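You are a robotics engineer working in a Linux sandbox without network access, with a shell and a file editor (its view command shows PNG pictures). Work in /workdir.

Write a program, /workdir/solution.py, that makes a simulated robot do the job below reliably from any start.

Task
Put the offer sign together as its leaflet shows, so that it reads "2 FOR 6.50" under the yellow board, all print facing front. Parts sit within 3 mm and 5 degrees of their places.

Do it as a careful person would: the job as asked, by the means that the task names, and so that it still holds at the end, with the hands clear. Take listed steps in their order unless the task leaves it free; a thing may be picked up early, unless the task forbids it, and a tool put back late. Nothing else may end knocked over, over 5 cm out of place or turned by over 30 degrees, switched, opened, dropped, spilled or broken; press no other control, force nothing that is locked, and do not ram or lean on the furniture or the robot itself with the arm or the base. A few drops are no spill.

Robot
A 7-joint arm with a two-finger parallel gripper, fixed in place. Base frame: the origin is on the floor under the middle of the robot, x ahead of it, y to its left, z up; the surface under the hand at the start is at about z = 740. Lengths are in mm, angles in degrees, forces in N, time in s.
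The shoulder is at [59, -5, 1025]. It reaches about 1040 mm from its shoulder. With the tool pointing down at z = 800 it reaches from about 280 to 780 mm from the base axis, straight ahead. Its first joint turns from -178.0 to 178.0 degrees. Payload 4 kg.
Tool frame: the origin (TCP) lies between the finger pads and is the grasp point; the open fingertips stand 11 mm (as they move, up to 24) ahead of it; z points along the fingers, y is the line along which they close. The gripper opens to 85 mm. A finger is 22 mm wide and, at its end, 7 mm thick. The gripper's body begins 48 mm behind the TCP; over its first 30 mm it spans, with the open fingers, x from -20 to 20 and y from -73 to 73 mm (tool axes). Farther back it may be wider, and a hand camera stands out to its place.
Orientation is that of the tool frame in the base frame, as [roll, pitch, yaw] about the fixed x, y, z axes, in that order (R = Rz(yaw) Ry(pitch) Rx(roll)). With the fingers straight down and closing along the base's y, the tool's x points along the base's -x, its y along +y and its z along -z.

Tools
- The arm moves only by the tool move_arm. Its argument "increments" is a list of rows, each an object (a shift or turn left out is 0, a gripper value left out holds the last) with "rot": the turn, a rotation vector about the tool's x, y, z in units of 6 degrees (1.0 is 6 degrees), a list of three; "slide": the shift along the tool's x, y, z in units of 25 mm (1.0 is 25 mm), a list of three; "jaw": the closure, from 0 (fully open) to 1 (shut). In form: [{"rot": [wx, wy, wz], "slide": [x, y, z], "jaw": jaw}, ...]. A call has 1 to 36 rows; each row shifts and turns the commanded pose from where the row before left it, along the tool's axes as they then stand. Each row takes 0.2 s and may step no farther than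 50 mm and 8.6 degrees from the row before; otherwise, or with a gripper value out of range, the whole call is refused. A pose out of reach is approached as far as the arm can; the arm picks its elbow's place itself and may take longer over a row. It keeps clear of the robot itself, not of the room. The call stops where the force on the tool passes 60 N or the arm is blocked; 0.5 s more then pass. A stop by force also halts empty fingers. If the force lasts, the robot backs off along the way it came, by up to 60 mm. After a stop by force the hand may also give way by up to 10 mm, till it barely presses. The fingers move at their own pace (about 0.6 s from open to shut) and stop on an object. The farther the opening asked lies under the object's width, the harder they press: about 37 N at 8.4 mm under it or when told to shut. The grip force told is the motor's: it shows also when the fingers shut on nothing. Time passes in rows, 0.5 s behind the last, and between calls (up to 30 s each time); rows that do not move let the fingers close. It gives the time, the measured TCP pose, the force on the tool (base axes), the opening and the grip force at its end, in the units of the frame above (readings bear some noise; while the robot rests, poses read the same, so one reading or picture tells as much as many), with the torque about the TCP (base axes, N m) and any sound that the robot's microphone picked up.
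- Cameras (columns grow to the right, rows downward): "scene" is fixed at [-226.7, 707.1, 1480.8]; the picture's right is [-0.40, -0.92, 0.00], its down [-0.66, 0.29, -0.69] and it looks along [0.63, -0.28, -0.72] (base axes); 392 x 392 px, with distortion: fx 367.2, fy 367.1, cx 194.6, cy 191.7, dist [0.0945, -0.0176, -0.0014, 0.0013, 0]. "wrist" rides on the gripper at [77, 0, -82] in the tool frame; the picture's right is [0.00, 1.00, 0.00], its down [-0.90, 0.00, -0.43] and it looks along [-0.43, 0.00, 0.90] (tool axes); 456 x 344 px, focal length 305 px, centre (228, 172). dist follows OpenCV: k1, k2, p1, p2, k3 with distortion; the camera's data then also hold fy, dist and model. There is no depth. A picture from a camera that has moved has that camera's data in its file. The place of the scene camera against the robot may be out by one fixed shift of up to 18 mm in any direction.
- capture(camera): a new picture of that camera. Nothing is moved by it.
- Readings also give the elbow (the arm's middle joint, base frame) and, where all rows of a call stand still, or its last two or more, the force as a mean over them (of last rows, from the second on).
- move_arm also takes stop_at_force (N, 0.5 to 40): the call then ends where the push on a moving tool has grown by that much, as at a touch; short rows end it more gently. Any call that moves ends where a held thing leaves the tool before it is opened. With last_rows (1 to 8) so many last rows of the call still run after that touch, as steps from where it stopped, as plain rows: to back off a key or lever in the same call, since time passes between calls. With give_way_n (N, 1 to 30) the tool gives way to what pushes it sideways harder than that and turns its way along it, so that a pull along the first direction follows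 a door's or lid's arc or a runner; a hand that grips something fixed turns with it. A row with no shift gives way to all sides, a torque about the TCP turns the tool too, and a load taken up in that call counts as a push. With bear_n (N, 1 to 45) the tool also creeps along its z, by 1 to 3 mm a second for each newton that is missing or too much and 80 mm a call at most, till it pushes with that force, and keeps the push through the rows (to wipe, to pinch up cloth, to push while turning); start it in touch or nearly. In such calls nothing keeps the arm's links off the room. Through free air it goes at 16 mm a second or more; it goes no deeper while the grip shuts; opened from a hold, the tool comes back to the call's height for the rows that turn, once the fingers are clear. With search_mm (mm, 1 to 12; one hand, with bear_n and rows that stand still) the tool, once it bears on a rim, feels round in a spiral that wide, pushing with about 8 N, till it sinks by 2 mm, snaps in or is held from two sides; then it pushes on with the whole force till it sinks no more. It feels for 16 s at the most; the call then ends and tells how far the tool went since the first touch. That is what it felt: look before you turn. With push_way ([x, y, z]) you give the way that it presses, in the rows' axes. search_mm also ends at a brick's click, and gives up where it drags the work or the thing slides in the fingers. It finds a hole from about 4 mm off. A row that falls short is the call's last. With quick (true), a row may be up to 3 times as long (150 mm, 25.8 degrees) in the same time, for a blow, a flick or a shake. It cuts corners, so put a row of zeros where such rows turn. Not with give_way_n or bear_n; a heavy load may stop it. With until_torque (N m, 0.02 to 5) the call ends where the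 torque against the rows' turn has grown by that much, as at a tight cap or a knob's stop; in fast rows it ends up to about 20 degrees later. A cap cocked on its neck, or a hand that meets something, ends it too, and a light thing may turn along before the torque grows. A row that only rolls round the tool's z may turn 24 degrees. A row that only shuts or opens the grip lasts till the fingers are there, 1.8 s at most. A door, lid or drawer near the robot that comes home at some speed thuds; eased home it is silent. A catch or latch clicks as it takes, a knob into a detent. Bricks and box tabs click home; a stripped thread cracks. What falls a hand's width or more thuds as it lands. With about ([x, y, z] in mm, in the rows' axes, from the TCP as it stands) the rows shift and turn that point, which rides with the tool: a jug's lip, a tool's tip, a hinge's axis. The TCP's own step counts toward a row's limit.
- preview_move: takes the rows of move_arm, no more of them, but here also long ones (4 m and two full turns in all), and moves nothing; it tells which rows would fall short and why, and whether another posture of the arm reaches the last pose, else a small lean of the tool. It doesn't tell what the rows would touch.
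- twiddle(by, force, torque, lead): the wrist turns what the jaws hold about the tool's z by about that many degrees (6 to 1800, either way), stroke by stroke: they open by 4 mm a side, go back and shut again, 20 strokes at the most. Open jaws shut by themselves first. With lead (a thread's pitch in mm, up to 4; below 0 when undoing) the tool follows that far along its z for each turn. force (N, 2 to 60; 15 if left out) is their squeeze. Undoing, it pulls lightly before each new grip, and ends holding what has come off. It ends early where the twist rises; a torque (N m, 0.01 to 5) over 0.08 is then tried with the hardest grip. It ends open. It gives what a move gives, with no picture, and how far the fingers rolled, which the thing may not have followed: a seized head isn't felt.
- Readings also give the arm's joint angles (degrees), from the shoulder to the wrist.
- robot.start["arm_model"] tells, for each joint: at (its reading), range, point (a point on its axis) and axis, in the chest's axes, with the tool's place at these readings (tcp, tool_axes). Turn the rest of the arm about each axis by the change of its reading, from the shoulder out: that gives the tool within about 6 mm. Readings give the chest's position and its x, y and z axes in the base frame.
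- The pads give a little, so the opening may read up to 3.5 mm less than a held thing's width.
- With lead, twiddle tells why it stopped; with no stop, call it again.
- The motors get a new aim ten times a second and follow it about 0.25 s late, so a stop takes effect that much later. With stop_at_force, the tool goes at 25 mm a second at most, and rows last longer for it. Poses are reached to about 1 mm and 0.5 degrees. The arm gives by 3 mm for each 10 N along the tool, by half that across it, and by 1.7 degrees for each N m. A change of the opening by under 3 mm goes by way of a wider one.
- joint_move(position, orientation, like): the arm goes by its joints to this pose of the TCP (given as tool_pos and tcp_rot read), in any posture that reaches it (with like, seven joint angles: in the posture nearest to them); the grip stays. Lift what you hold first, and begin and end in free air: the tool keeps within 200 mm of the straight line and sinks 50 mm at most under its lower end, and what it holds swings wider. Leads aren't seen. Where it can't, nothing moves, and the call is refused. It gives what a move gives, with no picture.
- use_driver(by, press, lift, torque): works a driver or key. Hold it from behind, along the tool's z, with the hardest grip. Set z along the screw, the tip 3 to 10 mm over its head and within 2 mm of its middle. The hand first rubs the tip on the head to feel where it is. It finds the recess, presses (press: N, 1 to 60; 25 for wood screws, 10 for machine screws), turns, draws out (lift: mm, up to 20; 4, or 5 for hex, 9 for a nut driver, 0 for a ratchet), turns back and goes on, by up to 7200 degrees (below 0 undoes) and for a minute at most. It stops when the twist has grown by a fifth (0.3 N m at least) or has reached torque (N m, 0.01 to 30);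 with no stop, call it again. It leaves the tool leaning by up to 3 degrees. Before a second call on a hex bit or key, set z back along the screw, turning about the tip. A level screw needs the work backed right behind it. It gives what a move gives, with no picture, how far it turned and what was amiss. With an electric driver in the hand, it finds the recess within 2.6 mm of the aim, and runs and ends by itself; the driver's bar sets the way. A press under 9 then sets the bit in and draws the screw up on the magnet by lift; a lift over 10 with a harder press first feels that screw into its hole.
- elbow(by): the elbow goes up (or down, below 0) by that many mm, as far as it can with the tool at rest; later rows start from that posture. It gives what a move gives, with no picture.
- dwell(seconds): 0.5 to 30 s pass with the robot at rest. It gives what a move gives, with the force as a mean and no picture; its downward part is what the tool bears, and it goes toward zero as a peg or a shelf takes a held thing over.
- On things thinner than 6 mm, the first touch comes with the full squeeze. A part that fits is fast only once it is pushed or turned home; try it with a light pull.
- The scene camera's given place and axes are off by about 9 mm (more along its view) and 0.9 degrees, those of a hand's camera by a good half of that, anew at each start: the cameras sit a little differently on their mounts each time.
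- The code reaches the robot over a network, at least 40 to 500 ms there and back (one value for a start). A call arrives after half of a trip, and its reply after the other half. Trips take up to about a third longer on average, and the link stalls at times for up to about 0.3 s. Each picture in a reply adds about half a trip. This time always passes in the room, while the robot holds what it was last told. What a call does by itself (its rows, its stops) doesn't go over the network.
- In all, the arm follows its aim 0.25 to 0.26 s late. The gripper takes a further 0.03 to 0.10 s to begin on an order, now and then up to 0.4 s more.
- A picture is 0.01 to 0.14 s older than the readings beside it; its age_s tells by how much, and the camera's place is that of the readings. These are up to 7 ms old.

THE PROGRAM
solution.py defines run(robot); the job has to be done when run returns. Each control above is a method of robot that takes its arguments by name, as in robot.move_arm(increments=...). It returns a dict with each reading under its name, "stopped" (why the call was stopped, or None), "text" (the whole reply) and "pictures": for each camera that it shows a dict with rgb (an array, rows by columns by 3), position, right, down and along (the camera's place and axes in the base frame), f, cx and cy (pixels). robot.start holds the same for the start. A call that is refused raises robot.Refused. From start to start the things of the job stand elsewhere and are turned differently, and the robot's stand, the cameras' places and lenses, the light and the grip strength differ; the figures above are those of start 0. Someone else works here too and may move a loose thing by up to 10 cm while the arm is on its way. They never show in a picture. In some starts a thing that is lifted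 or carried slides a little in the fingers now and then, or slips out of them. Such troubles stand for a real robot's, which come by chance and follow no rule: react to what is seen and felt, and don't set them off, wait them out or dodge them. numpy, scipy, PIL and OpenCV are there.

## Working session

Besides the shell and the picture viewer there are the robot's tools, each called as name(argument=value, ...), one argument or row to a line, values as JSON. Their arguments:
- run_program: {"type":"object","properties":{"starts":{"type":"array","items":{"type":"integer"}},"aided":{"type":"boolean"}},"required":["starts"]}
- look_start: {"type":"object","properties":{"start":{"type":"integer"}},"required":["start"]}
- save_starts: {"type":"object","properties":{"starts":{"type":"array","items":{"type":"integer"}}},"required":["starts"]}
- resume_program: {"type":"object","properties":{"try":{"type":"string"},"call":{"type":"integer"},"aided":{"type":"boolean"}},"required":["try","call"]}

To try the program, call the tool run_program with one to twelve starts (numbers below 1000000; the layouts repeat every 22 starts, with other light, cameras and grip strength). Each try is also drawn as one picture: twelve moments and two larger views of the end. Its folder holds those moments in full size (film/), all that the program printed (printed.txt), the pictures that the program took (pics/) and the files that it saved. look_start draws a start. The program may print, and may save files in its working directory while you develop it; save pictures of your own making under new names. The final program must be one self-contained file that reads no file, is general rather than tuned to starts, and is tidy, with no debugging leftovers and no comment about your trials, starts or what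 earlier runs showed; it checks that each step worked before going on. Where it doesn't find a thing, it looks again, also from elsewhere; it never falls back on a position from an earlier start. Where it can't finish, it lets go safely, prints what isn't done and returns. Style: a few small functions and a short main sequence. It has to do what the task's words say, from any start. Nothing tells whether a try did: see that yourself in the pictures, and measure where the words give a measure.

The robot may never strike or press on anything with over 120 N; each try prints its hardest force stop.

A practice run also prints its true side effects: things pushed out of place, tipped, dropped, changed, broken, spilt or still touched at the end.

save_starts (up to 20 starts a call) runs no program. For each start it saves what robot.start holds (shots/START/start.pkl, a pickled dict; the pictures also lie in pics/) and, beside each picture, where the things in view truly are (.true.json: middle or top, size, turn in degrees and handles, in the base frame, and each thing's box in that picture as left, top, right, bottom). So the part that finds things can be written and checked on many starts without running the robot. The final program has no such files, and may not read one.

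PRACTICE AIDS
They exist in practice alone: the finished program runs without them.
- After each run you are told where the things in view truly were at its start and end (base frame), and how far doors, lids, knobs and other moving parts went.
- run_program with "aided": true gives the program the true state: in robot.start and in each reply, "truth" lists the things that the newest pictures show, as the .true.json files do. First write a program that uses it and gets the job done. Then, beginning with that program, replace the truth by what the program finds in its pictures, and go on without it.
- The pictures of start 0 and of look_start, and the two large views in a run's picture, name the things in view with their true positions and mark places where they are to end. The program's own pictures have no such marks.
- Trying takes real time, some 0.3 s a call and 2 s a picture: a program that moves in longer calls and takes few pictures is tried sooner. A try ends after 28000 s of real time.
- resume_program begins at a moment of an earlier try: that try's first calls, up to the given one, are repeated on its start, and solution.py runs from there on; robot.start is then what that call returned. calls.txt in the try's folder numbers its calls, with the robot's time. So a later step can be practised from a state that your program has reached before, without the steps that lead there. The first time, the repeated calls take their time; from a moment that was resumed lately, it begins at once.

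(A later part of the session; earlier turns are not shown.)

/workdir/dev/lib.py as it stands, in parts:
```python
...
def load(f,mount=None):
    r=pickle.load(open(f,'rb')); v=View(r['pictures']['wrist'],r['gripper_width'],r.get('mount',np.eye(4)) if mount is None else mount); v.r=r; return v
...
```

```bash
cd /workdir && cp -r src bak/src_029 && cat src/6_job.py
```

```text
# ---------------------------------------------------------------- finding the next part

def placed(bench, step):
    """The step's part as it is to end."""
    return Thing(step.shape, bench.the(bench.sign).T @ step.place if step.mates else step.place)


def inspect(bench, thing):
    """Measure a standing block or end piece from close by, if need be from two sides, and read its print."""
    shapes, others = BLOCKS if thing.shape in BLOCKS else [END], bench.around(thing)
    for side in bearing(-thing.T[:, 1]) + np.array([0, 160]):
        view = bench.look_at(thing.centre, side + np.array([-20, 20, -45, 45]), (35, 25, 17, 0, -20), 220)
        seen = explain(view, shapes, view.project(thing.centre), others)
        seen.score = view.support(seen, others) * coloured([view], seen)
        if seen.score > SURE:
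            seen = seen if thing.shape is END else read_block(view, seen)
            break
    if seen.score < SURE and thing.score > CERTAIN and not bench.fresh:
        raise Trouble(f"the {thing.shape.name} is not where it was")
    bench.update(thing, seen)
    return seen


def locate_block(bench, step):
    unread = [t for t in bench.all(*BLOCKS) if t.text in (None, step.name)]
    for block in sorted(unread, key=lambda t: (not t.text, t.shape is not step.shape, bearing(t.centre))):
        for _ in range(2):
            block = block if block.text else inspect(bench, block)
        if block.text == step.name:
            return block


def locate_end(bench, step):
    for end in bench.all(END):
        end = inspect(bench, end)
        if end.score > SURE:
            return end


def track_post(view, post, span, others):
    """Measure a standing post, and which way its groove faces."""
    seen = best(track(view, post.turned(spin(yaw)), span, others, post.T @ up(15)) for yaw in range(0, 360, 90))
    return read_post(view, seen)


def locate_post(bench, step):
    rack = bench.the(RACK)
    side = bearing(rack.centre - bench.arm.shoulder)
    view = bench.look_at(rack.centre + (0, 0, 50), side + np.array([150, -150]), away=250)
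    rack = bench.measure(view, rack, flat(5, 3))
    posts = [track_post(view, post.moved(rack.T), (0.6, 0.6, 0, 2, 2, 4), [rack]) for post in POSTS_IN_RACK]
    bench.things = bench.around(*bench.all(POST)) + [post for post in posts if post.score > SURE]
    return next(iter(bench.all(POST)), None)


def locate_board(bench, step):
    full = bench.the(FULL_STAND)
    view = bench.look_at(full.centre, [bench.near_side(full)], away=330)
    full = bench.measure(view, full, flat(5, 2))
    stand = Thing(STAND, full.T)
    board = track(view, BOARD_IN_STAND.moved(full.T), (5, 0.5, 0, 2, 0, 0.3), [stand], full.T @ up(14))
    board = read_board(view, board)
    bench.update(full, stand, board)
    return board


def look_at_place(bench, step):
    """Two pictures of the part's place. The row of blocks has play, so for a block the foot is measured by itself."""
    sign, part, views = bench.the(bench.sign), placed(bench, step), []
    for side, slant in (bench.near_side(sign), 35), (bearing(sign.T[:, 0]), 15):
        sides = side + np.array([0, 25, -25, 180])
        views.append(bench.look_at(part.centre, sides, (slant, slant - 10), 190 + step.shape.size.max() / 2))
    sign = bench.measure(views[1], sign, flat(8, 2), part.T, [part])
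    if step.shape in BLOCKS:
        others = [*bench.around(sign), *[t.moved(sign.T) for t in bench.seated[1:]], placed(bench, step)]
        sign.T = fit(Thing(FOOT, sign.T), views, part.T, flat(2, 1), others, (4, 3, 2)).T
    return views


def ways_to_sit(step):
    """Poses in the joint: home or short of it, a post also turned, the board also with one end on top of its post."""
    shifts = [(-2, 0, 0), (2, 0, 0)] * (step.shape is not BOARD) + [(0, 0, z) for z in range(0, step.depth - 12, 4)]
    yaws = (0, 90, 180, 270) if step.shape is POST else [0]
    tilts = np.r_[-21:-3, 4:22] if step.shape is BOARD else []
    return ([pose(shift, (0, 0, yaw)) for shift, yaw in product(shifts, yaws)]
            + [pose((-tilt * abs(tilt) / 24, 0, step.depth - 2 * abs(tilt)), (0, tilt, 0)) for tilt in tilts])


def locate_in_joint(bench, step):
    """The part, if it is seen wholly or partly in its joint. A level board's ends lie hidden in the grooves."""
    views, place, parts = look_at_place(bench, step), placed(bench, step).T, []
    for T in ways_to_sit(step):
        sigma = 0 if step.shape is BOARD and not T[0, 3] else 2, 1, 2, 1, 1, 1
        parts.append(fit(Thing(step.shape, place @ T), views, place @ pose(step.shape.centre), sigma, bench.things,
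                         (4, 3, 2)))
    part = best(parts)
    if part.score > SURE:
        read = {BOARD: read_board, POST: read_post}.get(step.shape)
        bench.things.append(read(views[0], part) if read else part)
        return bench.things[-1]


def read_fallen(bench, views, part):
    """Tell a fallen part's front from its back. A board that topples keeps its ends where they were."""
    views = sorted(views, key=lambda view: abs(facing(view, part)))
    if part.shape is BOARD:
        swapped = bench.left and part.T[:, 0] @ bench.left.T[:, 0] < 0
        return read_board(views[-1], part.turned(spin(180)) if swapped else part, DOWN)
    for view in views if part.shape in BLOCKS else ():
        part = read_block(view, part)
    return part


def doubtful(bench, shape):
    """Things noted as standing on the table that might really be the fallen part."""
    return [t for t in bench.all(*DOVETAILED) if t.shape.name == shape.name and not t.text
            and (t.score < CERTAIN or all(norm(t.centre - old.centre) > 8 for old in bench.before))]


def surroundings(bench, shape):
    """All other things, the sign as its single parts."""
    sign = bench.the(bench.sign)
    parts = [part.moved(sign.T) for part in [Thing(PLATE, pose()), *bench.seated]]
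    return bench.around(sign, *doubtful(bench, shape)) + parts


def masks_of(views, shape, others):
    """Colour masks for a part that may lie behind the other things, or on those of another colour."""
    alike = [t for t in others if t.shape.colours[0] in shape.colours or t.shape is LEAFLET]
    tall = [t for t in others if t.shape not in (PLATE, RACK, STAND)]
    return {view: np.maximum(colour_mask(view, shape, alike), colour_mask(view, shape, alike + tall)) for view in views}


def examine(bench, step, spot):
    """The part, however it lies, if pictures from four sides show it near this spot."""
    shape, others, side = step.shape, surroundings(bench, step.shape), bearing(spot - bench.arm.shoulder)
    views = [bench.look_at(spot, [side + turn], (35, 25, 12, 0), 190 + 0.7 * shape.size.max())
             for turn in (-135, -45, 45, 135)]
    part = read_fallen(bench, views, explain_fallen(masks_of(views, shape, others), shape, spot, others))
    right = part.text == step.name if part.text or shape in BLOCKS and part.upright else True
    if right and part.score > SURE and overlap(part, others) < 0.25 and (shape is POST or coloured(views, part)):
        same = [t for t in doubtful(bench, shape) if distance(t.centre[None], part.solids) < 10]
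        bench.things = bench.around(*same) + [part]
        return part


def locate_fallen(bench, step):
    masks = masks_of(bench.views, step.shape, surroundings(bench, step.shape))
    for spot in patches(masks, step.shape, (bench.left or placed(bench, step)).centre)[:3]:
        part = examine(bench, step, spot)
        if part:
            return part


def locate(bench, step):
    ways = [locate_fallen, step.locate] if bench.left else [step.locate, locate_fallen]
    for way in [locate_in_joint] + ways if bench.left and step.mates else ways:
        part = way(bench, step)
        if part:
            return part
    raise Trouble(f'the part "{step.name}" is not to be found')


# ---------------------------------------------------------------- handling

Grasp = namedtuple("Grasp", "T width cost")
Approach = namedtuple("Approach", "cost T opening")
Way = namedtuple("Way", "cost action")
BACK = up(-55)
SKEWS = list(product((0, -11, 11), (0, -15, 15, -30, 30), (0, -20, 20)))
SIDES = [spin(180), pose(), spin(90), spin(270), pose(turn=(90, 0, 0)), pose(turn=(-90, 0, 0))]


@lru_cache(None)
def grasps(shape):
    """Tool poses in the part's axes. The first is from its top, with the camera over its tongue."""
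    points = {POST: [(0, 0, z) for z in (81, 50, 95, 15)], BOARD: [(x, 0, 54) for x in (0, -45, 45, -90, 90)]}
    points, found = points.get(shape, [(0, 0, 26)]), []
    for point, side, lean, depth in product(points, SIDES, [*range(0, 360, 15), -9, 9], (6, 1, -3)):
        across = abs(side[:3, 1]) > 0.5
        width = TENON if point[2] < 20 else shape.size[across][0]
        if shape.size[across] < OPEN and depth + shape.size.min() / 2 > 2:
            tips = pose(np.where(across, shape.centre, point)) @ side @ DOWN @ pose(turn=(0, lean, 0)) @ up(depth)
            T = tips @ up(-fingertip(width))
            if distance(shape.points, hand_at(T, width).solids[4:]).min() > 0:
                found.append(Grasp(T, width, 1 + (6 - depth) / 10 + 0.3 * (not across[1]) + points.index(point) / 3))
    return found


def approach(bench, part, where, grasp, askew=False, lift=40):
    """The easiest way to this grasp with the part at that pose; its cost is infinite where there is none."""
    ways, pivot = [Approach(np.inf, None, None)], up(fingertip(grasp.width) - 12)
    for shift, roll, yaw in SKEWS if askew else SKEWS[:15:3] if grasp.width < 5 else SKEWS[:1]:
        T, skew = where @ grasp.T, abs(roll) + abs(yaw)
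        if shift or skew:
            T = pose(shift * T[:3, 0] * (1, 1, 0)) @ T @ pivot @ pose(turn=(roll, 0, yaw)) @ inv(pivot)
        span = grasp.width + 0.55 * skew
        if T[2, 2] > -0.45 or span > OPEN - 5:
            continue
        height = min(hand_at(T, span).height, hand_at(T, span + 9).height)
        if height > 0.1 and all(map(bench.arm.reaches, (T, T @ BACK, up(lift) @ T))):
            gap = bench.clearance([hand_at(on_way, span + 9) for on_way in (T, T @ up(-28), up(lift) @ T)], part)
            cost = grasp.cost + 6 * (1 + T[2, 2]) + (abs(shift) + skew) / 10 + ramp(gap, 12, 0) + ramp(height, 2, 0)
            ways += [Approach(cost, T, span + (9 if skew else np.clip(6 + gap, 9, 18)))] * int(gap > 1.5)
    return min(ways, key=lambda way: way.cost)


def free_spots(bench, part):
    """A few roomy, bare places amid the things seen on the table, and so away from its edge."""
    area = cv2.convexHull(np.float32(np.vstack(bench.area)))
    others = np.vstack([thing.points[:, :2] for thing in bench.things if thing is not part])
    patch = np.mgrid[-4:5, -4:5, :1].reshape(3, -1).T
    patch = patch[norm(patch, axis=1) < 4.2] * (part.shape.size.max() / 8 + 2)
    rated, spots = [], []
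    for turn, radius in product(range(-45, 46, 3), range(400, 661, 20)):
        spot = bench.outward(bench.ahead + turn, radius)[:3, 3]
        margin, room = cv2.pointPolygonTest(area, tuple(spot[:2]), True), norm(others - spot[:2], axis=1).min()
        bare, seen = np.sum([[sample(mask, view.project(spot + patch)[None]).sum()
                              for mask in (view.masks["table"], view.free)] for view in bench.views], 0)
        if margin > 25 and bare > 0.8 * seen and room > patch.max() + 5:
            rated.append((min(room, 100) + min(margin, 60) / 2 - norm(spot - part.centre) / 20, tuple(spot)))
    for _, spot in sorted(rated, reverse=True):
        if all(norm(other - spot) > 70 for other in spots):
            spots.append(np.array(spot))
    return spots[:4]


def attitudes(shape):
    """The turns with which the shape stands firmly, and those with which it lies."""
    lying = [(90, 0, 0), (-90, 0, 0), (0, 90, 0), (0, -90, 0)]
    return ([(0, 0, 0)], lying[:3]) if shape in DOVETAILED else ([], lying if shape is POST else lying[:2])


def rests(bench, part, turns):
    """Poses of the part on the table, tipped by each of these turns. The board lies overhanging the rack."""
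    turns = [spin(yaw) @ pose(turn=turn) for turn, yaw in product(turns, range(0, 360, 30))]
    if part.shape is not BOARD:
        return [on_table(part.shape, spot, turn).T for spot, turn in product(free_spots(bench, part), turns)]
    return [rack.T @ up(RACK.size[2] - TABLE) @ on_table(BOARD, turn[:3, 2] * (RACK.size / 2 - 10), turn).T
            for rack, turn in product(bench.all(RACK), turns)]


def easiest_rest(bench, part, grasp):
    goals = rests(bench, part, sum(attitudes(part.shape), []))
    costs = [approach(bench, part, goal, grasp).cost for goal in goals]
    if min(costs, default=np.inf) == np.inf:
        raise Trouble(f"there is no room to put the {part.shape.name} down")
    return goals[np.argmin(costs)]


def way_in(bench, step, part, grasp):
    """The easiest way to put the part in its place with this grasp. If that leaves it turned, it is taken again."""
    ways = [Way(np.inf, None)]
    if part.shape not in DOVETAILED or grasp is grasps(part.shape)[0] or not step.mates:
        for yaw in {POST: (0, 90, -90, 180), BOARD: (0, 180)}.get(part.shape, [0]):
            turned = step._replace(place=step.place @ spin(yaw))
            goal = placed(bench, turned).T
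            cost = approach(bench, part, goal, grasp, lift=step.depth + HOVER).cost + 4 * bool(yaw)
            action = partial(insert, bench, turned) if step.mates else partial(set_aside, bench, step, goal)
            ways.append(Way(cost, action))
    return min(ways, key=lambda way: way.cost)


def plan(bench, step, part, first):
    """Given the first cost of each grasp: which one to take, and whether to set the part in or down with it."""
    shape, stops = part.shape, []
    ways = [way_in(bench, step, part, grasp) for grasp in grasps(shape)]
    for turns in [], *attitudes(shape):
        for goal in rests(bench, part, turns) if turns else ():
            stops.append((goal, np.array([approach(bench, part, goal, grasp).cost for grasp in grasps(shape)])))
        for goal, costs in stops * 2:
            onward = min(costs + [way.cost for way in ways]) + norm(goal - part.T, axis=0) @ (0.1, 0, 0, 0.002)
            ways = [way if way.cost <= cost else Way(cost, partial(set_aside, bench, step, goal))
                    for way, cost in zip(ways, costs + onward)]
        total = np.add(first, [way.cost for way in ways])
        if total.min() < np.inf:
            return total.argmin(), ways[total.argmin()].action
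    raise Trouble(f"the {shape.name} cannot be handled where it is")


def pick(bench, part, grasp, way):
    arm, aim = bench.arm, inv(part.T) @ way.T
    arm.grip(way.opening)
    bench.travel(way.T @ BACK)
    span = (0, 3, 0, 0, 0, 0.3) if part.shape is BOARD and part.upright else flat(3, 3)
    part = bench.measure(bench.snap(), part, span, pose(part.centre) @ spin(bearing(part.T[:, 0])))
    arm.go(part.T @ aim, stop_at_force=4)
    arm.grip(0)
    if not grasp.width - 2.5 < arm.opening < way.opening - 4:
        raise Trouble(f"the fingers missed the {part.shape.name}")
    off = inv(arm.tool) @ part.T @ grasp.T
    bench.update(part)
    bench.held = [replace(part, T=pose(off[:3, 3] * (1, 0, 1), turn_of(off) * (0, 1, 0)) @ inv(grasp.T))]
    bench.grasp, bench.before, bench.fresh = grasp, list(bench.things), False
    arm.go(up(40) @ arm.aim, stop_at_force=15)


def take(bench, step, part):
    """Pick the part up and return what to do with it. Where it is hemmed in, it is taken askew and laid free."""
    choice = grasps(part.shape)
    ways = [approach(bench, part, part.T, grasp) for grasp in choice]
    if min(way.cost for way in ways) < np.inf:
        index, action = plan(bench, step, part, [way.cost for way in ways])
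    else:
        ways = [approach(bench, part, part.T, grasp, askew=True) for grasp in choice]
        index = np.argmin([way.cost for way in ways])
        if ways[index].cost == np.inf:
            raise Trouble(f"the fingers cannot get at the {part.shape.name}")
        action = partial(set_aside, bench, step, easiest_rest(bench, part, choice[index]))
    pick(bench, part, choice[index], ways[index])
    return action


def look_in_hand(bench):
    """Take a picture, and measure from it how the part now sits in the fingers."""
    if not bench.holding():
        raise Trouble("the part has slipped out of the fingers")
    view, tool, part = bench.snap(), bench.arm.tool, bench.held[0]
    if part.shape is not BOARD:
        seen = track(view, part.moved(tool), (10, 0.3, 16, 0.2, 6, 0.2), frame=tool)
        bench.held = [seen.moved(inv(tool)) if seen.score > 0.3 else part]
    return view


def release(bench):
    arm, width = bench.arm, bench.grasp.width
    bench.left = bench.held.pop().moved(arm.tool)
    arm.grip(width + np.clip(6 + bench.clearance([hand_at(arm.tool, width + 9)]), 9, 18))
    arm.go(arm.aim @ BACK, step=10)


def set_down(bench, goal, leeway):
    """Lower the held part till it touches, and let go if that is within leeway of the goal."""
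    bench.travel(up(35) @ goal @ bench.grasp.T)
    look_in_hand(bench)
    bench.arm.move(up(-4) @ goal @ inv(bench.held[0].T), step=2, stop_at_force=3)
    if (bench.arm.tool @ bench.held[0].T - goal)[2, 3] > leeway:
        raise Trouble("something is in the way on the table")
    release(bench)


def set_aside(bench, step, goal):
    """Put the held part down for a new grasp. Returns it if it lies; standing, it is found like any other."""
    set_down(bench, goal, leeway=40 if step.shape is BOARD else 14)
    if not bench.left.upright:
        return examine(bench, step, bench.left.centre)
    bench.parked.append(replace(bench.left, T=goal))
    bench.things, bench.left = bench.things + bench.parked[-1:], None


# ---------------------------------------------------------------- assembly

Step = namedtuple("Step", "name shape locate place mates depth")
WORDING = ("2", "FOR", "6.", "5", "0")
HOVER = 20


def leaflet_steps():
    """place is on the foot, mates are the parts that take this one, depth is how far it slides in."""
    x = -102.6
    for index, name in enumerate((*WORDING, "end piece")):
        shape = SHAPE_OF.get(name, END)
        half = shape.solids[..., 0].max()
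        yield Step(name, shape, locate_end if shape is END else locate_block, pose((x + half, 0, 12)), [index], 50)
        x += 2 * half + 0.3
    yield Step("left post", POST, locate_post, pose((-118.9, 0, 32)), [0], 30)
    yield Step("right post", POST, locate_post, pose((118.9, 0, 32), (0, 0, 180)), [6], 30)
    yield Step("board", BOARD, locate_board, up(74), [7, 8], 63)


def sight_joint(bench, step):
    """With the part over its joint: its seat on the foot, and its seat in its mates as they now stand."""
    aside = pose((70, 50, 0)) if step.shape is BOARD else pose()
    over = up(step.depth + HOVER) @ placed(bench, step).T @ inv(bench.held[0].T)
    over = min(over @ aside, over @ DOWN @ aside @ DOWN, key=lambda T: norm(bench.arm.wrist(T)))
    bench.travel(bench.arm.raised(over, 0))
    view = look_in_hand(bench)
    sign = bench.measure(view, bench.the(bench.sign), flat(4, 1.5), placed(bench, step).T)
    parts, shifts = [part.moved(sign.T) for part in bench.seated], []
    span = 3.5 if step.shape is POST else 0.5, 0.5, 0, 0, 0, 0
    for mate in [parts[index] for index in step.mates]:
        others = bench.around(sign) + [part for part in parts if part is not mate] + [Thing(PLATE, sign.T)]
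        shifts.append(track(view, mate, span, others, sign.T).centre - mate.centre)
    place, shift, along = placed(bench, step).T, np.mean(shifts, axis=0), sign.T[:3, 0]
    return pose(along * (shift @ along - bench.slack)) @ place, pose(shift) @ place


def enter(bench, step):
    """Dab the held part on its joint, in a widening spiral, till it goes in. Returns its seat."""
    arm = bench.arm
    play, spread, depth, force = {POST: (0, (0.8, 0.8), 12, 4), BOARD: (0, (1.6, 0.5), 20, 2.5)}.get(
        step.shape, (0.5, (0.35, 0.35), 12, 4))
    for count in range(14):
        seat, joint = sight_joint(bench, step)
        x, y = spin(137.5 * count)[:2, 0] * np.sqrt(count) * spread
        mouth = joint @ pose((x + play, y, step.depth)) @ inv(bench.held[0].T)
        arm.go(up(HOVER - 2) @ mouth, step=10)
        if all(arm.move(up(z) @ mouth, step=pace, stop_at_force=force) for z, pace in ((4, 3), (-depth, 1.2))):
            if (arm.tool - mouth)[:, 3] @ seat[:, 0] < 1.7 or step.shape not in DOVETAILED:
                return seat
        arm.go(up(HOVER) @ mouth, step=4)
    raise Trouble(f"the {step.shape.name} does not enter its joint")


def insert(bench, step):
    """Slide the held part home, wiggling it if it catches, and let go. Returns the part as it is then seen."""
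    def at(*offset):
        return seat @ pose(offset) @ inv(bench.held[0].T)

    arm, seat = bench.arm, enter(bench, step)
    arm.move(at(0, 0, 9), step=4, stop_at_force=10)
    arm.move(at(0, 0, -6), step=1.2, stop_at_force=8)
    for width in (2, 3):
        short = (arm.tool - at(0, 0, 0))[2, 3]
        if short > 2.5:
            wiggle = [at(x * width, y * width, short - 2.5) for x, y in ((0, 0), (-0.3, 1), (-0.6, -1), (0, 0))]
            arm.move(*wiggle, at(0, 0, -6), step=0.8, stop_at_force=12)
    release(bench)
    return locate_in_joint(bench, step)


def in_place(bench, step, part):
    """A spare need only stand as it did, or where someone else has put it."""
    place = placed(bench, step)
    shift, turn = norm(part.centre - place.centre), norm(turn_of(inv(place.T) @ part.T))
    if step.mates:
        return shift < 3 and turn < 5
    return part.upright and (turn < 22 if shift < 40 else all(norm(part.centre - t.centre) > 20 for t in bench.parked))


def bring(bench, step):
    """Handle the step's part till it is seen in its place."""
    part = None
    if bench.held:
        first = [0 if grasp is bench.grasp else np.inf for grasp in grasps(step.shape)]
        part = plan(bench, step, bench.held[0].moved(bench.arm.tool), first)[1]()
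    for _ in range(6):
        part = part or locate(bench, step)
        if in_place(bench, step, part):
            bench.grasp = bench.left = None
            return part
        part = take(bench, step, part)()
    raise Trouble(f"the {step.shape.name} does not stay in its place")


def set_in(bench, step):
    """Bring the part into its joint; from then on it belongs to the sign."""
    part, sign = bring(bench, step), bench.the(bench.sign)
    bench.slack = (part.centre - placed(bench, step).centre) @ sign.T[:3, 0] * (step.shape in BLOCKS)
    bench.seated.append(Thing(step.shape, step.place))
    bench.sign = joined(PLATE, *bench.seated)
    bench.things = bench.around(sign, part) + [Thing(bench.sign, sign.T)]


def note_spares(bench):
    """Steps that stand the unused blocks back as they are now, should a falling part knock them over."""
    steps = [Step(text, SHAPE_OF[text], locate_block, None, [], 0) for text in SHAPE_OF if text not in WORDING]
    found = [(step, locate_block(bench, step)) for step in steps]
    return [step._replace(place=block.T) for step, block in found if block]


def back_off(bench):
    if not bench.holding():
        bench.arm.grip(bench.arm.opening + 10)
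    bench.arm.move(bench.arm.raised(bench.arm.aim, max(bench.arm.aim[2, 3], TABLE + 150)), stop_at_force=15)


def persist(bench, action, *arguments):
    """Do the action; where it goes wrong, look at the table again, from other places, and retry."""
    for bench.swing in (0, 6, -12, 18, 24, 30):
        try:
            if bench.swing or not bench.things:
                back_off(bench)
                bench.survey()
            return action(bench, *arguments)
        except (Trouble, bench.robot.Refused) as trouble:
            last = trouble
    raise Trouble(last)


def withdraw(bench):
    """Put down whatever is still held, and take the hand clear."""
    if bench.holding():
        set_down(bench, easiest_rest(bench, bench.held[0].moved(bench.arm.tool), bench.grasp), leeway=40)
    bench.travel(bench.overview(bench.ahead))


def run(robot):
    bench, steps = Bench(robot), list(leaflet_steps())
    try:
        persist(bench, Bench.calibrate)
        steps += persist(bench, note_spares)
        while steps:
            persist(bench, set_in if steps[0].mates else bring, steps[0])
            steps.pop(0)
    except Trouble as trouble:
        undone = [step.name for step in steps if step.mates] or [f"spare {steps[0].name}"]
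        print(f"Not in place: {undone}. Reason: {trouble}.")
    try:
        persist(bench, withdraw)
    except Trouble as trouble:
        print(f"The hand is not clear: {trouble}.")
```

```bash
cd /workdir && ls runs/029_start301 runs/029_start301/film | head -40; cat runs/029_start301/printed.txt | head; head -60 runs/029_start301/log.txt
```

```text
runs/029_start301:
calls.txt
film
film.png
fits.pkl
log.txt
pics
printed.txt
solution.py
v001.pkl
v002.pkl
v003.pkl
v004.pkl
v005.pkl
v006.pkl
v007.pkl
v008.pkl
v009.pkl
v010.pkl
v011.pkl
v012.pkl
v013.pkl
v014.pkl
v015.pkl
v016.pkl
v017.pkl
v018.pkl
v019.pkl
v020.pkl
v021.pkl
v022.pkl
v023.pkl
v024.pkl
v025.pkl
v026.pkl
v027.pkl
v028.pkl
v029.pkl
v030.pkl
v031.pkl
  move True {'stop_at_force': 15} err [0. 0. 0.] [ 0.  0. -0.] F [0.3, 0.1, 0.0] Tq [0.03, 0.0, 0.01] w 85.3  call 2
  elbow [-15.  16. -44.  87.  12.  81. 150.] 
  [pic 1 call 5 t=10] q [ 3. 23. -8. 64.  4. 69. -2.]
  [pic 2 call 7 t=12] q [ 11.  23. -11.  64.   5.  89.  -3.]
  [pic 3 call 9 t=15] q [ 19.  24. -14.  64.   7.  69.  -4.]
  [pic 4 call 11 t=17] q [ 27.  24. -17.  64.   7.  89.  -5.]
  [pic 5 call 13 t=20] q [ 35.  24. -20.  64.  11.  70.  -6.]
  [pic 6 call 15 t=22] q [ 43.  24. -23.  64.  10.  90.  -7.]
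  [pic 7 call 17 t=25] q [ 51.  25. -26.  64.  14.  70.  -8.]
  [pic 8 call 19 t=27] q [ 59.  25. -28.  64.  12.  90.  -9.]
  elbow [ 67.  23. -14.  64.   6.  89.  -4.] 
  [pic 9 call 22 t=31] q [ 75.  24. -17.  64.   9.  69.  -6.]
SURVEY foot [257. 531.] 134 0.76; stand [393. 652.] -42 0.78; leaflet [501. 806.] -46 0.00; rack [461. 456.] 111 0.63; post [471. 432.] 21 0.00; post [452. 481.] 21 0.00; block34 [438. 379.] -39 0.81; block58 [425. 221.] 171 0.79; block34 [375. 322.] 59 0.78; block34 [233. 776.] 125 0.78; block44 [342. 577.] -23 0.75; block44 [126. 520.] -48 0.74; block34 [  4. 616.] 64 0.69; end piece [282. 664.] -175 0.70
  [pic 10 call 24 t=67] q [  75.   36.   16.   78.  -12.   66. -123.]
  [pic 11 call 26 t=71] q [ 64.  45.  -6.  60.   2.  78. -44.]
  [pic 12 call 28 t=75] q [ 62.  47. -25.  59.  19.  79.  31.]
  [pic 13 call 30 t=78] q [ 49.  44. -46.  76.  34.  73. 108.]
MOUNT [ -2.   -5.2 -20.1] [0.3 0.  0.1] score 0.74 foot [258.  534.4 740. ] [  0.    0.  133.7]
MOUNT [ -2.7  -5.8 -21. ] [0.2 0.2 0.1] score 0.61 foot [258.3 534.1 740. ] [  0.    0.  -46.3]
  elbow [ 62.  37. -20.  76.  15.  67. 121.] 
  [pic 14 call 33 t=84] q [55. 39. -9. 84. 10. 58. 93.]
  [pic 15 call 35 t=91] q [ 77.  42.  36.  83. -28.  64. -55.]
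  elbow [ 65.  39.  15.  83. -13.  60. -67.] 
  [pic 16 call 38 t=98] q [28. 23. 11. 64. -6. 70.  4.]
  [pic 17 call 40 t=100] q [34. 22.  8. 66. -3. 88.  3.]
  [pic 18 call 42 t=102] q [41. 23.  7. 64. -4. 69.  2.]
  [pic 19 call 44 t=105] q [47. 22.  3. 65. -2. 89.  2.]
  [pic 20 call 46 t=107] q [53. 23. -0. 64. -0. 69.  1.]
  [pic 21 call 48 t=110] q [59. 23. -4. 64.  2. 89. -1.]
  [pic 22 call 50 t=112] q [66. 23. -5. 64.  3. 69. -2.]
  [pic 23 call 52 t=115] q [72. 23. -8. 65.  3. 88. -3.]
  [pic 24 call 54 t=117] q [ 78.  23. -12.  64.   6.  69.  -4.]
SURVEY foot [258. 534.] 134 0.85; stand [394. 666.] 137 0.74; leaflet [506. 819.] -45 0.00; rack [471. 468.] -70 0.76; post [462. 492.] -160 0.00; post [480. 443.] -160 0.00; block58 [433. 229.] 171 0.86; block34 [448. 387.] -40 0.84; block34 [375. 325.] 60 0.83; block44 [122. 535.] -50 0.81; block34 [231. 795.] 127 0.80; block44 [351. 582.] -23 0.79; block34 [ -2. 634.] 63 0.77; end piece [287. 673.] -173 0.78
MOUNT2 [ -1.1  -4.9 -20.2] [ 0.3 -0.1  0. ]
  [pic 25 call 56 t=150] q [ 27.  43. -32.  87.  22.  61. 146.]
    explain block34 0.81 [449.8 385.8 740. ] [  0.    0.  -39.5]
    read_block 3 0.77 [449.8 385.8 740. ] [  0.    0.  -39.5]
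  elbow [ 39.  40. -12.  88.   7.  58. 158.] 
  [pic 26 call 59 t=155] q [ 58.  53. -15.  60.  11.  73. 156.]
    explain block44 0.79 [352.4 581.2 740. ] [  0.    0.  -23.6]
    read_block 6. 0.73 [352.4 581.2 740. ] [  0.    0.  -23.6]
  [pic 27 call 61 t=159] q [ 80.  40. -10.  86.   3.  56. 111.]
    explain block44 0.85 [124.6 534.1 740. ] [  0.    0.  -49.7]
    read_block 8. 0.83 [124.6 534.1 740. ] [  0.    0.  -49.7]
STEP 2 call 61
  [pic 28 call 64 t=168] q [ 79.  44.  61. 103. -40.  58. -53.]
    explain block34 0.78 [375.2 327.7 740. ] [ 0.   0.  59.6]
    read_block 2 0.66 [375.2 327.7 740. ] [ 0.   0.  59.6]
  PLAN 2 [375.2 327.7 740. ] [ 0.   0.  59.6] w22 c1.0 -> insert joint 0
  elbow [ 53.  32.  16. 102.  -6.  47. -84.] 
  [pic 29 call 68 t=176] q [  67.   37.   32.  103.  -25.   48. -144.]
    track 2 0.80 [ 0.2 -0.3  0. ] [0.  0.  0.6]
  move True {'stop_at_force': 4} err [ 1.   0.3 -0.9] [ 0.1  0.2 -0. ] F [0.2, 0.3, 0.1] Tq [-0.03, -0.05, 0.02] w 40.2  call 69
  move True {'stop_at_force': 15} err [-0.3  0.3 -0.5] [ 0.  0. -0.] F [-0.2, -0.4, -0.3] Tq [0.03, -0.02, -0.01] w 22.2  call 71
  PICKED 2 grasp [-0.  -0.  43.8] [  0. 180.   0.] skew [0. 0. 0.] [-0.  0. -0.] w 22.2 21.2
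  elbow [  63.   37.   25.  103.  -21.   45. -147.] 
  [pic 30 call 74 t=190] q [  66.   40.    8.   82.   -6.   57. -103.]
    track 2 0.75 [-1.   0.   0.1] [-0.1 -0.1  0.1]
    track foot 0.72 [0.3 0.4 0. ] [ 0.  0. -0.]
    track tower 0.61 [-0.2  0.1  0. ] [0. 0. 0.]
```

```bash
cd /workdir && cat src/4_arm.py src/5_bench.py
```

```text
# ---------------------------------------------------------------- the arm

UPPER_ARM, FOREARM, HAND, REACH = 421.0, 314.0, 310.0, 729.0
SWEEP = 85.0  # Turned farther, the raised elbow comes near the robot's body.


class Arm:
    """Moves the tool to poses. aim is the pose last commanded."""

    def __init__(self, robot):
        start = robot.start
        self.robot, self.reply = robot, start
        self.shoulder = np.array(start["arm_model"]["point"][1]) @ start["chest axes"] + start["chest position"]
        self.aim = self.tool

    @property
    def tool(self):
        turn = Rotation.from_euler("xyz", self.reply["tcp_rot"], degrees=True)
        return pose(self.reply["tool_pos"], turn.as_rotvec(degrees=True))

    @property
    def opening(self):
        return float(np.clip(self.reply["gripper_width"], 0, OPEN))

    @property
    def cramped(self):
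        """Whether the arm's own posture cut the last move short."""
        return "out of reach" in self.reply["text"] or "robot's body" in self.reply["text"]

    def wrist(self, T):
        return apply(T, (0, 0, -HAND)) - self.shoulder

    def posture(self, T):
        """With the elbow up: how far it stands out, and the forearm's direction."""
        wrist = self.wrist(T)
        span = min(norm(wrist), REACH)
        along = (UPPER_ARM ** 2 - FOREARM ** 2 + span ** 2) / (2 * span)
        upward = unit((0, 0, wrist @ wrist) - wrist * wrist[2])
        elbow = unit(wrist) * along + upward * np.sqrt(max(UPPER_ARM ** 2 - along ** 2, 0))
        return elbow[:2] @ unit(wrist[:2]), unit(wrist - elbow)

    def last_joint(self, T):
        return bearing(self.posture(T)[1] @ T[:3, :3])

    def reaches(self, T):
        """Whether the pose is within the joints' ranges, with the wrist bent downward."""
        wrist, (elbow, forearm) = self.wrist(T), self.posture(T)
        downward = np.cross(unit(np.cross((0, 0, 1), wrist)), forearm)
        return (norm(wrist) <= REACH and norm(wrist[:2]) > 240 and elbow > 40 and abs(self.last_joint(T)) < 167
                and -0.35 < T[:3, 2] @ forearm < 0.9 and T[:3, 2] @ downward > 0.25)

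    def raised(self, T, z):
        """The pose lifted to that height, and drawn in as far as the arm's reach demands."""
        T = up(max(z - T[2, 3], 0)) @ T
        wrist = self.wrist(T)
        excess = norm(wrist[:2]) - np.sqrt(max(REACH ** 2 - wrist[2] ** 2, 0))
        return pose(-max(excess, 0) * unit(wrist * (1, 1, 0))) @ T

    def between(self, start, goal, step):
        """Poses from start to goal, rolling the way that the last joint allows."""
        def numbers(T, joint):
            roll, around = bearing((T[0, 0] - T[1, 1], T[1, 0] + T[0, 1])), bearing(self.wrist(T)) + joint
            return np.r_[T[:3, 3], turn_of(T @ DOWN @ spin(-roll)), around + wrap(roll - around)]

        now = self.reply["joint angles"][6] if np.allclose(start, self.aim) else 0
        first, last = now + wrap(self.last_joint(start) - now), self.last_joint(goal)
        if abs(wrap(last - first)) < 25:
            last = first + wrap(last - first)
        a, b = numbers(start, first), numbers(goal, last)
        count = int(max(norm((b - a)[:3]) / step, norm((b - a)[3:]) / 7)) + 2
        return [pose(n[:3], n[3:6]) @ spin(n[6]) @ DOWN for n in np.linspace(a, b, count)]

    def move(self, *goals, step=25, **options):
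        """Go through the goals. Returns whether the arm got there without a stop."""
        poses = [self.aim]
        for goal in goals:
            if not np.allclose(goal, poses[-1]):
                poses += self.between(poses[-1], goal, step)[1:] + [goal]
        poses += poses[-1:] * 2
        rows = [{"slide": list(D[:3, 3] / 25), "rot": list(turn_of(D) / 6)}
                for D in inv(poses[:-1]) @ poses[1:]]
        for first in range(0, len(rows), 36):
            self.reply = self.robot.move_arm(increments=rows[first:first + 36], **options)
            if self.reply["stopped"] or self.cramped:
                self.aim = self.tool
                return False
        error = inv(poses[-1]) @ self.tool
        trust = 0 if norm(self.reply["ft_force"]) > 3 else 0.4 if norm(error[:3, 3]) < 1.2 else 0.9
        self.aim = poses[-1] @ pose(trust * error[:3, 3], trust * turn_of(error))
        return True

    def go(self, *goals, **options):
        if not self.move(*goals, **options):
            raise Trouble(f"the arm stopped on its way ({self.reply['stopped'] or 'out of reach'})")

    def untangle(self, goal):
        """Go by the joints, high above the table, to the elbow-up posture of this pose."""
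        self.move(self.raised(self.aim, TABLE + 350), stop_at_force=15)
        if self.tool[2, 3] < TABLE + 250:
            raise Trouble("the arm cannot get clear of the table")
        angles = Rotation.from_matrix(goal[:3, :3]).as_euler("xyz", degrees=True)
        self.reply = self.robot.joint_move(position=list(goal[:3, 3]), orientation=list(angles),
                                           like=[bearing(self.wrist(goal)), 25, 0, 70, 0, 70, self.last_joint(goal)])
        self.aim = self.tool

    def raise_elbow(self):
        if abs(self.reply["joint angles"][2]) > 28:
            self.reply = self.robot.elbow(by=200)
            self.aim = self.tool

    def grip(self, opening):
        self.reply = self.robot.move_arm(increments=[{"jaw": 1 - min(opening, OPEN) / OPEN}, {}, {}])


# ---------------------------------------------------------------- the table

class Bench:
    """What is known of the things on the table, and ways of moving and looking among them.

    held lists the part in the hand, posed in the tool frame; left is that part where it left the hand.
    before lists what stood about at the last pick; fresh tells that there was no pick since the survey.
    parked lists what the hand stood on the table; slack is how far the last block stands beyond its place.
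    swing moves all viewpoints a little, so that a second try sees things from elsewhere.
    """

    def __init__(self, robot):
        self.robot, self.arm, self.mount, self.swing = robot, Arm(robot), pose(), 0
        self.things, self.before, self.views, self.area, self.fresh = [], [], [], [], False
        self.held, self.grasp, self.left, self.parked = [], None, None, []
        self.sign, self.seated, self.heading, self.slack = FOOT, [TOWER_ON_FOOT], np.zeros(3), 0.0
        scene = robot.start["pictures"]["scene"]
        eye, along = np.array(scene["position"]), np.array(scene["along"])
        middle = eye + along * (TABLE - eye[2]) / along[2]
        self.ahead = np.clip(bearing(middle - self.arm.shoulder), 10 - SWEEP, SWEEP - 10)

    def all(self, *shapes):
        return [thing for thing in self.things if thing.shape in shapes]

    def the(self, shape):
        if not self.all(shape):
            raise Trouble(f"no {shape.name} is in sight")
        return self.all(shape)[0]

    def update(self, old, *new):
        self.things = [thing for thing in self.things if thing is not old] + list(new)

    def around(self, *things):
        """Whatever else is on the table or in the hand."""
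        return [t for t in self.things if t not in things] + [t.moved(self.arm.tool) for t in self.held]

    def near_side(self, thing):
        """The bearing of that long side of the thing which faces the robot."""
        return bearing(thing.T[:, 1] * np.sign(thing.T[:3, 1] @ (self.arm.shoulder - thing.centre)))

    def loaded_hand(self, T):
        return [hand_at(T, self.arm.opening)] + [part.moved(T) for part in self.held]

    def clearance(self, moving, ignore=None):
        """The least gap, up to 40 mm, between the moving things and those on the table."""
        points, solids = np.vstack([t.points for t in moving]), np.vstack([t.solids for t in moving])
        gaps = [40]
        for thing in self.things:
            near = (abs(apply(inv(thing.T), points) - thing.shape.centre) < thing.shape.size / 2 + 45).all(1)
            if near.any() and thing is not ignore:
                gaps += [distance(points[near], thing.solids).min(), distance(thing.points[::2], solids).min()]
        return min(gaps)

    def route(self, goal):
        """Up, across and down: above the height of the blocks, and clear of all taller things."""
        arm = self.arm
        for z in np.arange(min(arm.aim[2, 3], goal[2, 3], TABLE + 400), TABLE + 480, 10):
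            start, end = arm.raised(arm.aim, z), arm.raised(goal, z)
            if all(min(t.height for t in moving) > 56 and self.clearance(moving) > 20
                   for moving in map(self.loaded_hand, arm.between(start, end, 20))):
                break
        return start, end, goal

    def travel(self, goal):
        self.arm.raise_elbow()
        try:
            self.arm.go(*self.route(goal))
        except Trouble:
            if not self.arm.cramped:
                raise
            self.arm.untangle(self.overview(self.ahead))
            self.arm.go(*self.route(goal))

    def snap(self):
        return View(self.robot.capture(camera="wrist")["pictures"]["wrist"], self.arm.opening, self.mount)

    def look_from(self, T):
        self.travel(T)
        if not self.held and self.arm.opening < OPEN - 3:
            self.arm.grip(OPEN)
        return self.snap()

    def holding(self):
        """Whether the part is still between the fingers."""
        if self.held and not 0.5 < self.arm.opening / self.grasp.width < 1.6:
            self.left = self.held.pop().moved(self.arm.tool)
        return bool(self.held)

    def measure(self, view, thing, span, frame=None, hiding=()):
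        """Update the thing's pose from this picture."""
        seen = track(view, thing, span, [*self.around(thing), *hiding], frame)
        if seen.score < 0.4:
            raise Trouble(f"the {thing.shape.name} is not where it was")
        self.update(thing, seen)
        return seen

    def look_at(self, target, sides, slants=(25, 12, 0), away=230):
        """A picture of the target from the first slant and side that the hand can get to."""
        def effort(T):
            tilt, twist = np.degrees(np.arccos(min(-T[2, 2], 1))), abs(self.arm.last_joint(T))
            return 3 * tilt + 2 * max(twist - 150, 0) + 2 * len(self.arm.between(self.arm.aim, T, 50))

        from_robot = [(slant, bearing(self.arm.shoulder - target)) for slant in (10, 25, 40)]
        for slant, side in [*product(slants, sides), *from_robot]:
            eye = pose(target) @ spin(side + self.swing) @ pose(turn=(0, slant, 0)) @ up(away + self.swing) @ DOWN
            poses = [eye @ spin(roll) @ pose(turn=(pitch, 0, 0)) @ inv(CAMERA)
                     for roll, pitch in product(range(0, 360, 15), (-3, 14))]
            for T in sorted(filter(self.arm.reaches, poses), key=effort):
                if T[2, 2] < -0.65 and min(hand_at(T).height, self.clearance([hand_at(T)])) > 25:
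                    return self.look_from(T)
        raise Trouble("there is no way to get a close look")

    def outward(self, azimuth, radius):
        """A frame on the table, its x pointing away from the robot."""
        return pose((*self.arm.shoulder[:2], TABLE), (0, 0, azimuth)) @ pose((radius, 0, 0))

    def overview(self, azimuth, lean=24):
        return self.outward(azimuth, 480) @ up(690) @ DOWN @ pose(turn=(0, lean, 0)) @ up(HAND)

    def survey(self):
        """Look over the table and note where everything stands."""
        right, left = np.clip([self.ahead - 48, self.ahead + 48], -SWEEP, SWEEP)
        inset = abs(self.swing) / 4
        stations = zip(np.linspace(right + inset, left - inset, 9), [24, 4] * 5)
        views = [self.look_from(self.overview(*station)) for station in stations]
        emptied = any(part and part.shape is BOARD for part in [self.left, *self.held, *self.seated])
        things = find(views, [self.sign], 1, [], self.heading)
        if not things and self.left and self.left.shape is BOARD:
            things = self.all(self.sign)  # A fallen board may cover the sign.
        things += find(views, [STAND if emptied else FULL_STAND], 1, things)
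        if things:
            behind = pose((*things[-1].centre[:2], TABLE), (0, 0, bearing(things[-1].centre - self.arm.shoulder)))
            things.append(find_leaflet(views, behind @ pose((200, 0, 0), (0, 0, -90))))
        things += find(views, [RACK], 1, things)
        things += [post.moved(t.T) for t in things if t.shape is RACK and not emptied for post in POSTS_IN_RACK]
        things += find(views, BLOCKS, 7, things)
        if END not in [t.shape for t in self.seated + self.held]:
            things += find(views, [END], 1, things)
        self.views, self.things, self.fresh = views, things, True
        self.area += [t.points[:, :2] for t in things if t.score > CERTAIN]

    def calibrate(self):
        """Find how the camera sits on its mount, from pictures of the foot taken from all sides."""
        foot = self.the(self.sign)
        side, others = bearing(foot.centre - self.arm.shoulder), self.around(foot)
        views = [self.look_at(foot.centre, [side + turn], away=270) for turn in (-135, -45, 45, 135)]
        foot, views[0].mount = max((fit_mount(views, foot.turned(spin(yaw)), others) for yaw in (0, 180)),
                                   key=lambda result: result[0].score)
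        views += [self.look_at(TOWER_ON_FOOT.moved(foot.T).centre, [side + turn], away=200) for turn in (90, -90)]
        foot = fit(foot, views, foot.T, flat(5, 1), others, (5, 4, 3, 2, 2), (5, 5, 5, 0.6, 0.6, 0.6))
        if min(view.support(foot, others) for view in views) < 0.45:
            raise Trouble("the pictures of the foot do not agree")
        self.mount, self.heading, self.ahead = views[0].mount, foot.T[:3, 0], side
        self.survey()
```

View /workdir/runs/029_start301/film.png

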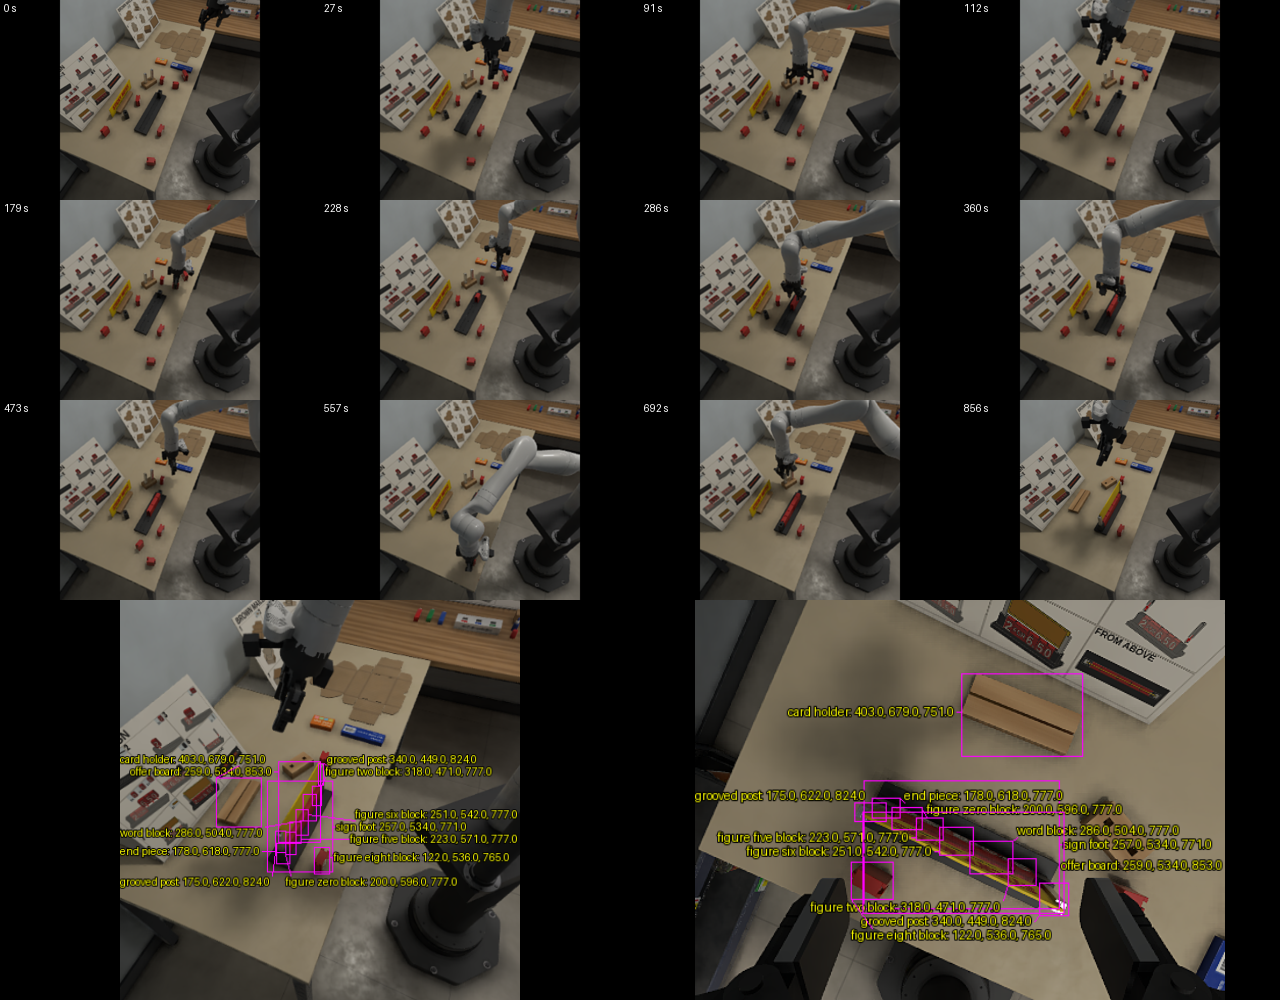

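```bash
cd /workdir && ls shots/15/pics; python3 -c "
import json
for t in json.load(open('shots/15/pics/000_scene.true.json')): print(t)
" | cut -c1-260; grep -n "STEP\|TROUBLE\|SURVEY" runs/029_start301/log.txt | cut -c1-300; grep -n "STEP\|TROUBLE\|SURVEY" runs/027_start279/log.txt | cut -c1-200
```

```text
000_scene.json
000_scene.png
000_scene.true.json
000_wrist.json
000_wrist.png
000_wrist.true.json
time_s
things
13:SURVEY foot [257. 531.] 134 0.76; stand [393. 652.] -42 0.78; leaflet [501. 806.] -46 0.00; rack [461. 456.] 111 0.63; post [471. 432.] 21 0.00; post [452. 481.] 21 0.00; block34 [438. 379.] -39 0.81; block58 [425. 221.] 171 0.79; block34 [375. 322.] 59 0.78; block34 [233. 776.] 125 0.78; block44
33:SURVEY foot [258. 534.] 134 0.85; stand [394. 666.] 137 0.74; leaflet [506. 819.] -45 0.00; rack [471. 468.] -70 0.76; post [462. 492.] -160 0.00; post [480. 443.] -160 0.00; block58 [433. 229.] 171 0.86; block34 [448. 387.] -40 0.84; block34 [375. 325.] 60 0.83; block44 [122. 535.] -50 0.81; blo
45:STEP 2 call 61
73:STEP FOR call 88
114:STEP 6. call 125
138:STEP 5 call 149
157:TROUBLE the block is not where it was call 167
168:SURVEY foot [258. 535.] 134 0.83; stand [394. 666.] 137 0.74; leaflet [500. 815.] -46 0.00; rack [471. 467.] -70 0.75; post [462. 492.] -160 0.00; post [480. 443.] -160 0.00; block34 [448. 387.] -39 0.86; block44 [122. 535.] -50 0.81; block34 [ -2. 634.] 63 0.78; block34 [ 93. 656.] 122 0.76; en
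169:STEP 5 call 188
198:STEP 0 call 214
227:STEP end piece call 243
255:STEP left post call 270
287:STEP right post call 292
320:STEP board call 315
348:STEP 3 call 340
350:STEP 8. call 340
12:SURVEY foot [261. 531.] 134 0.85; stand [397. 663.] 137 0.75; leaflet [515. 811.] -46 0.00; rack [473. 463.] -70 0.73; post [464. 488.] -160 0.00; post [481. 439.] -160 0.00; block58 [433. 225.] 17
33:SURVEY foot [258. 534.] 134 0.86; stand [394. 666.] 137 0.75; leaflet [504. 823.] -46 0.00; rack [470. 467.] -70 0.75; post [462. 492.] -160 0.00; post [479. 443.] -160 0.00; block58 [431. 228.] 17
49:STEP 2 call 63
85:STEP FOR call 100
114:STEP 6. call 127
137:STEP 5 call 151
179:STEP 0 call 193
207:STEP end piece call 222
234:STEP left post call 249
268:STEP right post call 275
301:STEP board call 299
314:TROUBLE the arm stopped on its way (INJECTED the held thing left the tool) call 311
325:SURVEY foot [257. 534.] 134 0.75; stand [404. 675.] 137 0.88; leaflet [508. 816.] -45 0.00; rack [470. 468.] -70 0.82; block34 [447. 387.] -40 0.85; block44 [108. 528.] -52 0.71
326:STEP board call 332
340:TROUBLE the fingers cannot get at the board call 346
354:SURVEY foot [257. 534.] 134 0.75; stand [403. 675.] 137 0.89; leaflet [517. 811.] -47 0.00; rack [470. 467.] -70 0.82; block34 [448. 386.] -40 0.84; block44 [108. 529.] -51 0.69
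355:STEP board call 369
368:TROUBLE the fingers cannot get at the board call 382
382:SURVEY foot [257. 534.] 134 0.75; stand [404. 674.] 137 0.88; leaflet [500. 814.] -46 0.00; rack [471. 467.] 110 0.84; block34 [448. 386.] -40 0.86; block44 [108. 528.] -52 0.71
383:STEP board call 404
397:TROUBLE the fingers cannot get at the board call 418
409:SURVEY foot [259. 537.] 131 0.65; stand [403. 675.] 137 0.88; leaflet [508. 816.] -45 0.00; rack [471. 467.] 110 0.86; block34 [448. 386.] -40 0.85; block44 [108. 528.] -52 0.70
410:STEP board call 439
423:TROUBLE the fingers cannot get at the board call 452
435:SURVEY foot [257. 534.] 133 0.75; stand [404. 675.] 137 0.89; leaflet [500. 812.] -47 0.00; rack [471. 467.] 110 0.86; block34 [448. 386.] -40 0.85; block44 [108. 528.] -52 0.70
436:STEP board call 473
449:TROUBLE the fingers cannot get at the board call 487
450:TROUBLE the fingers cannot get at the board call 487
```

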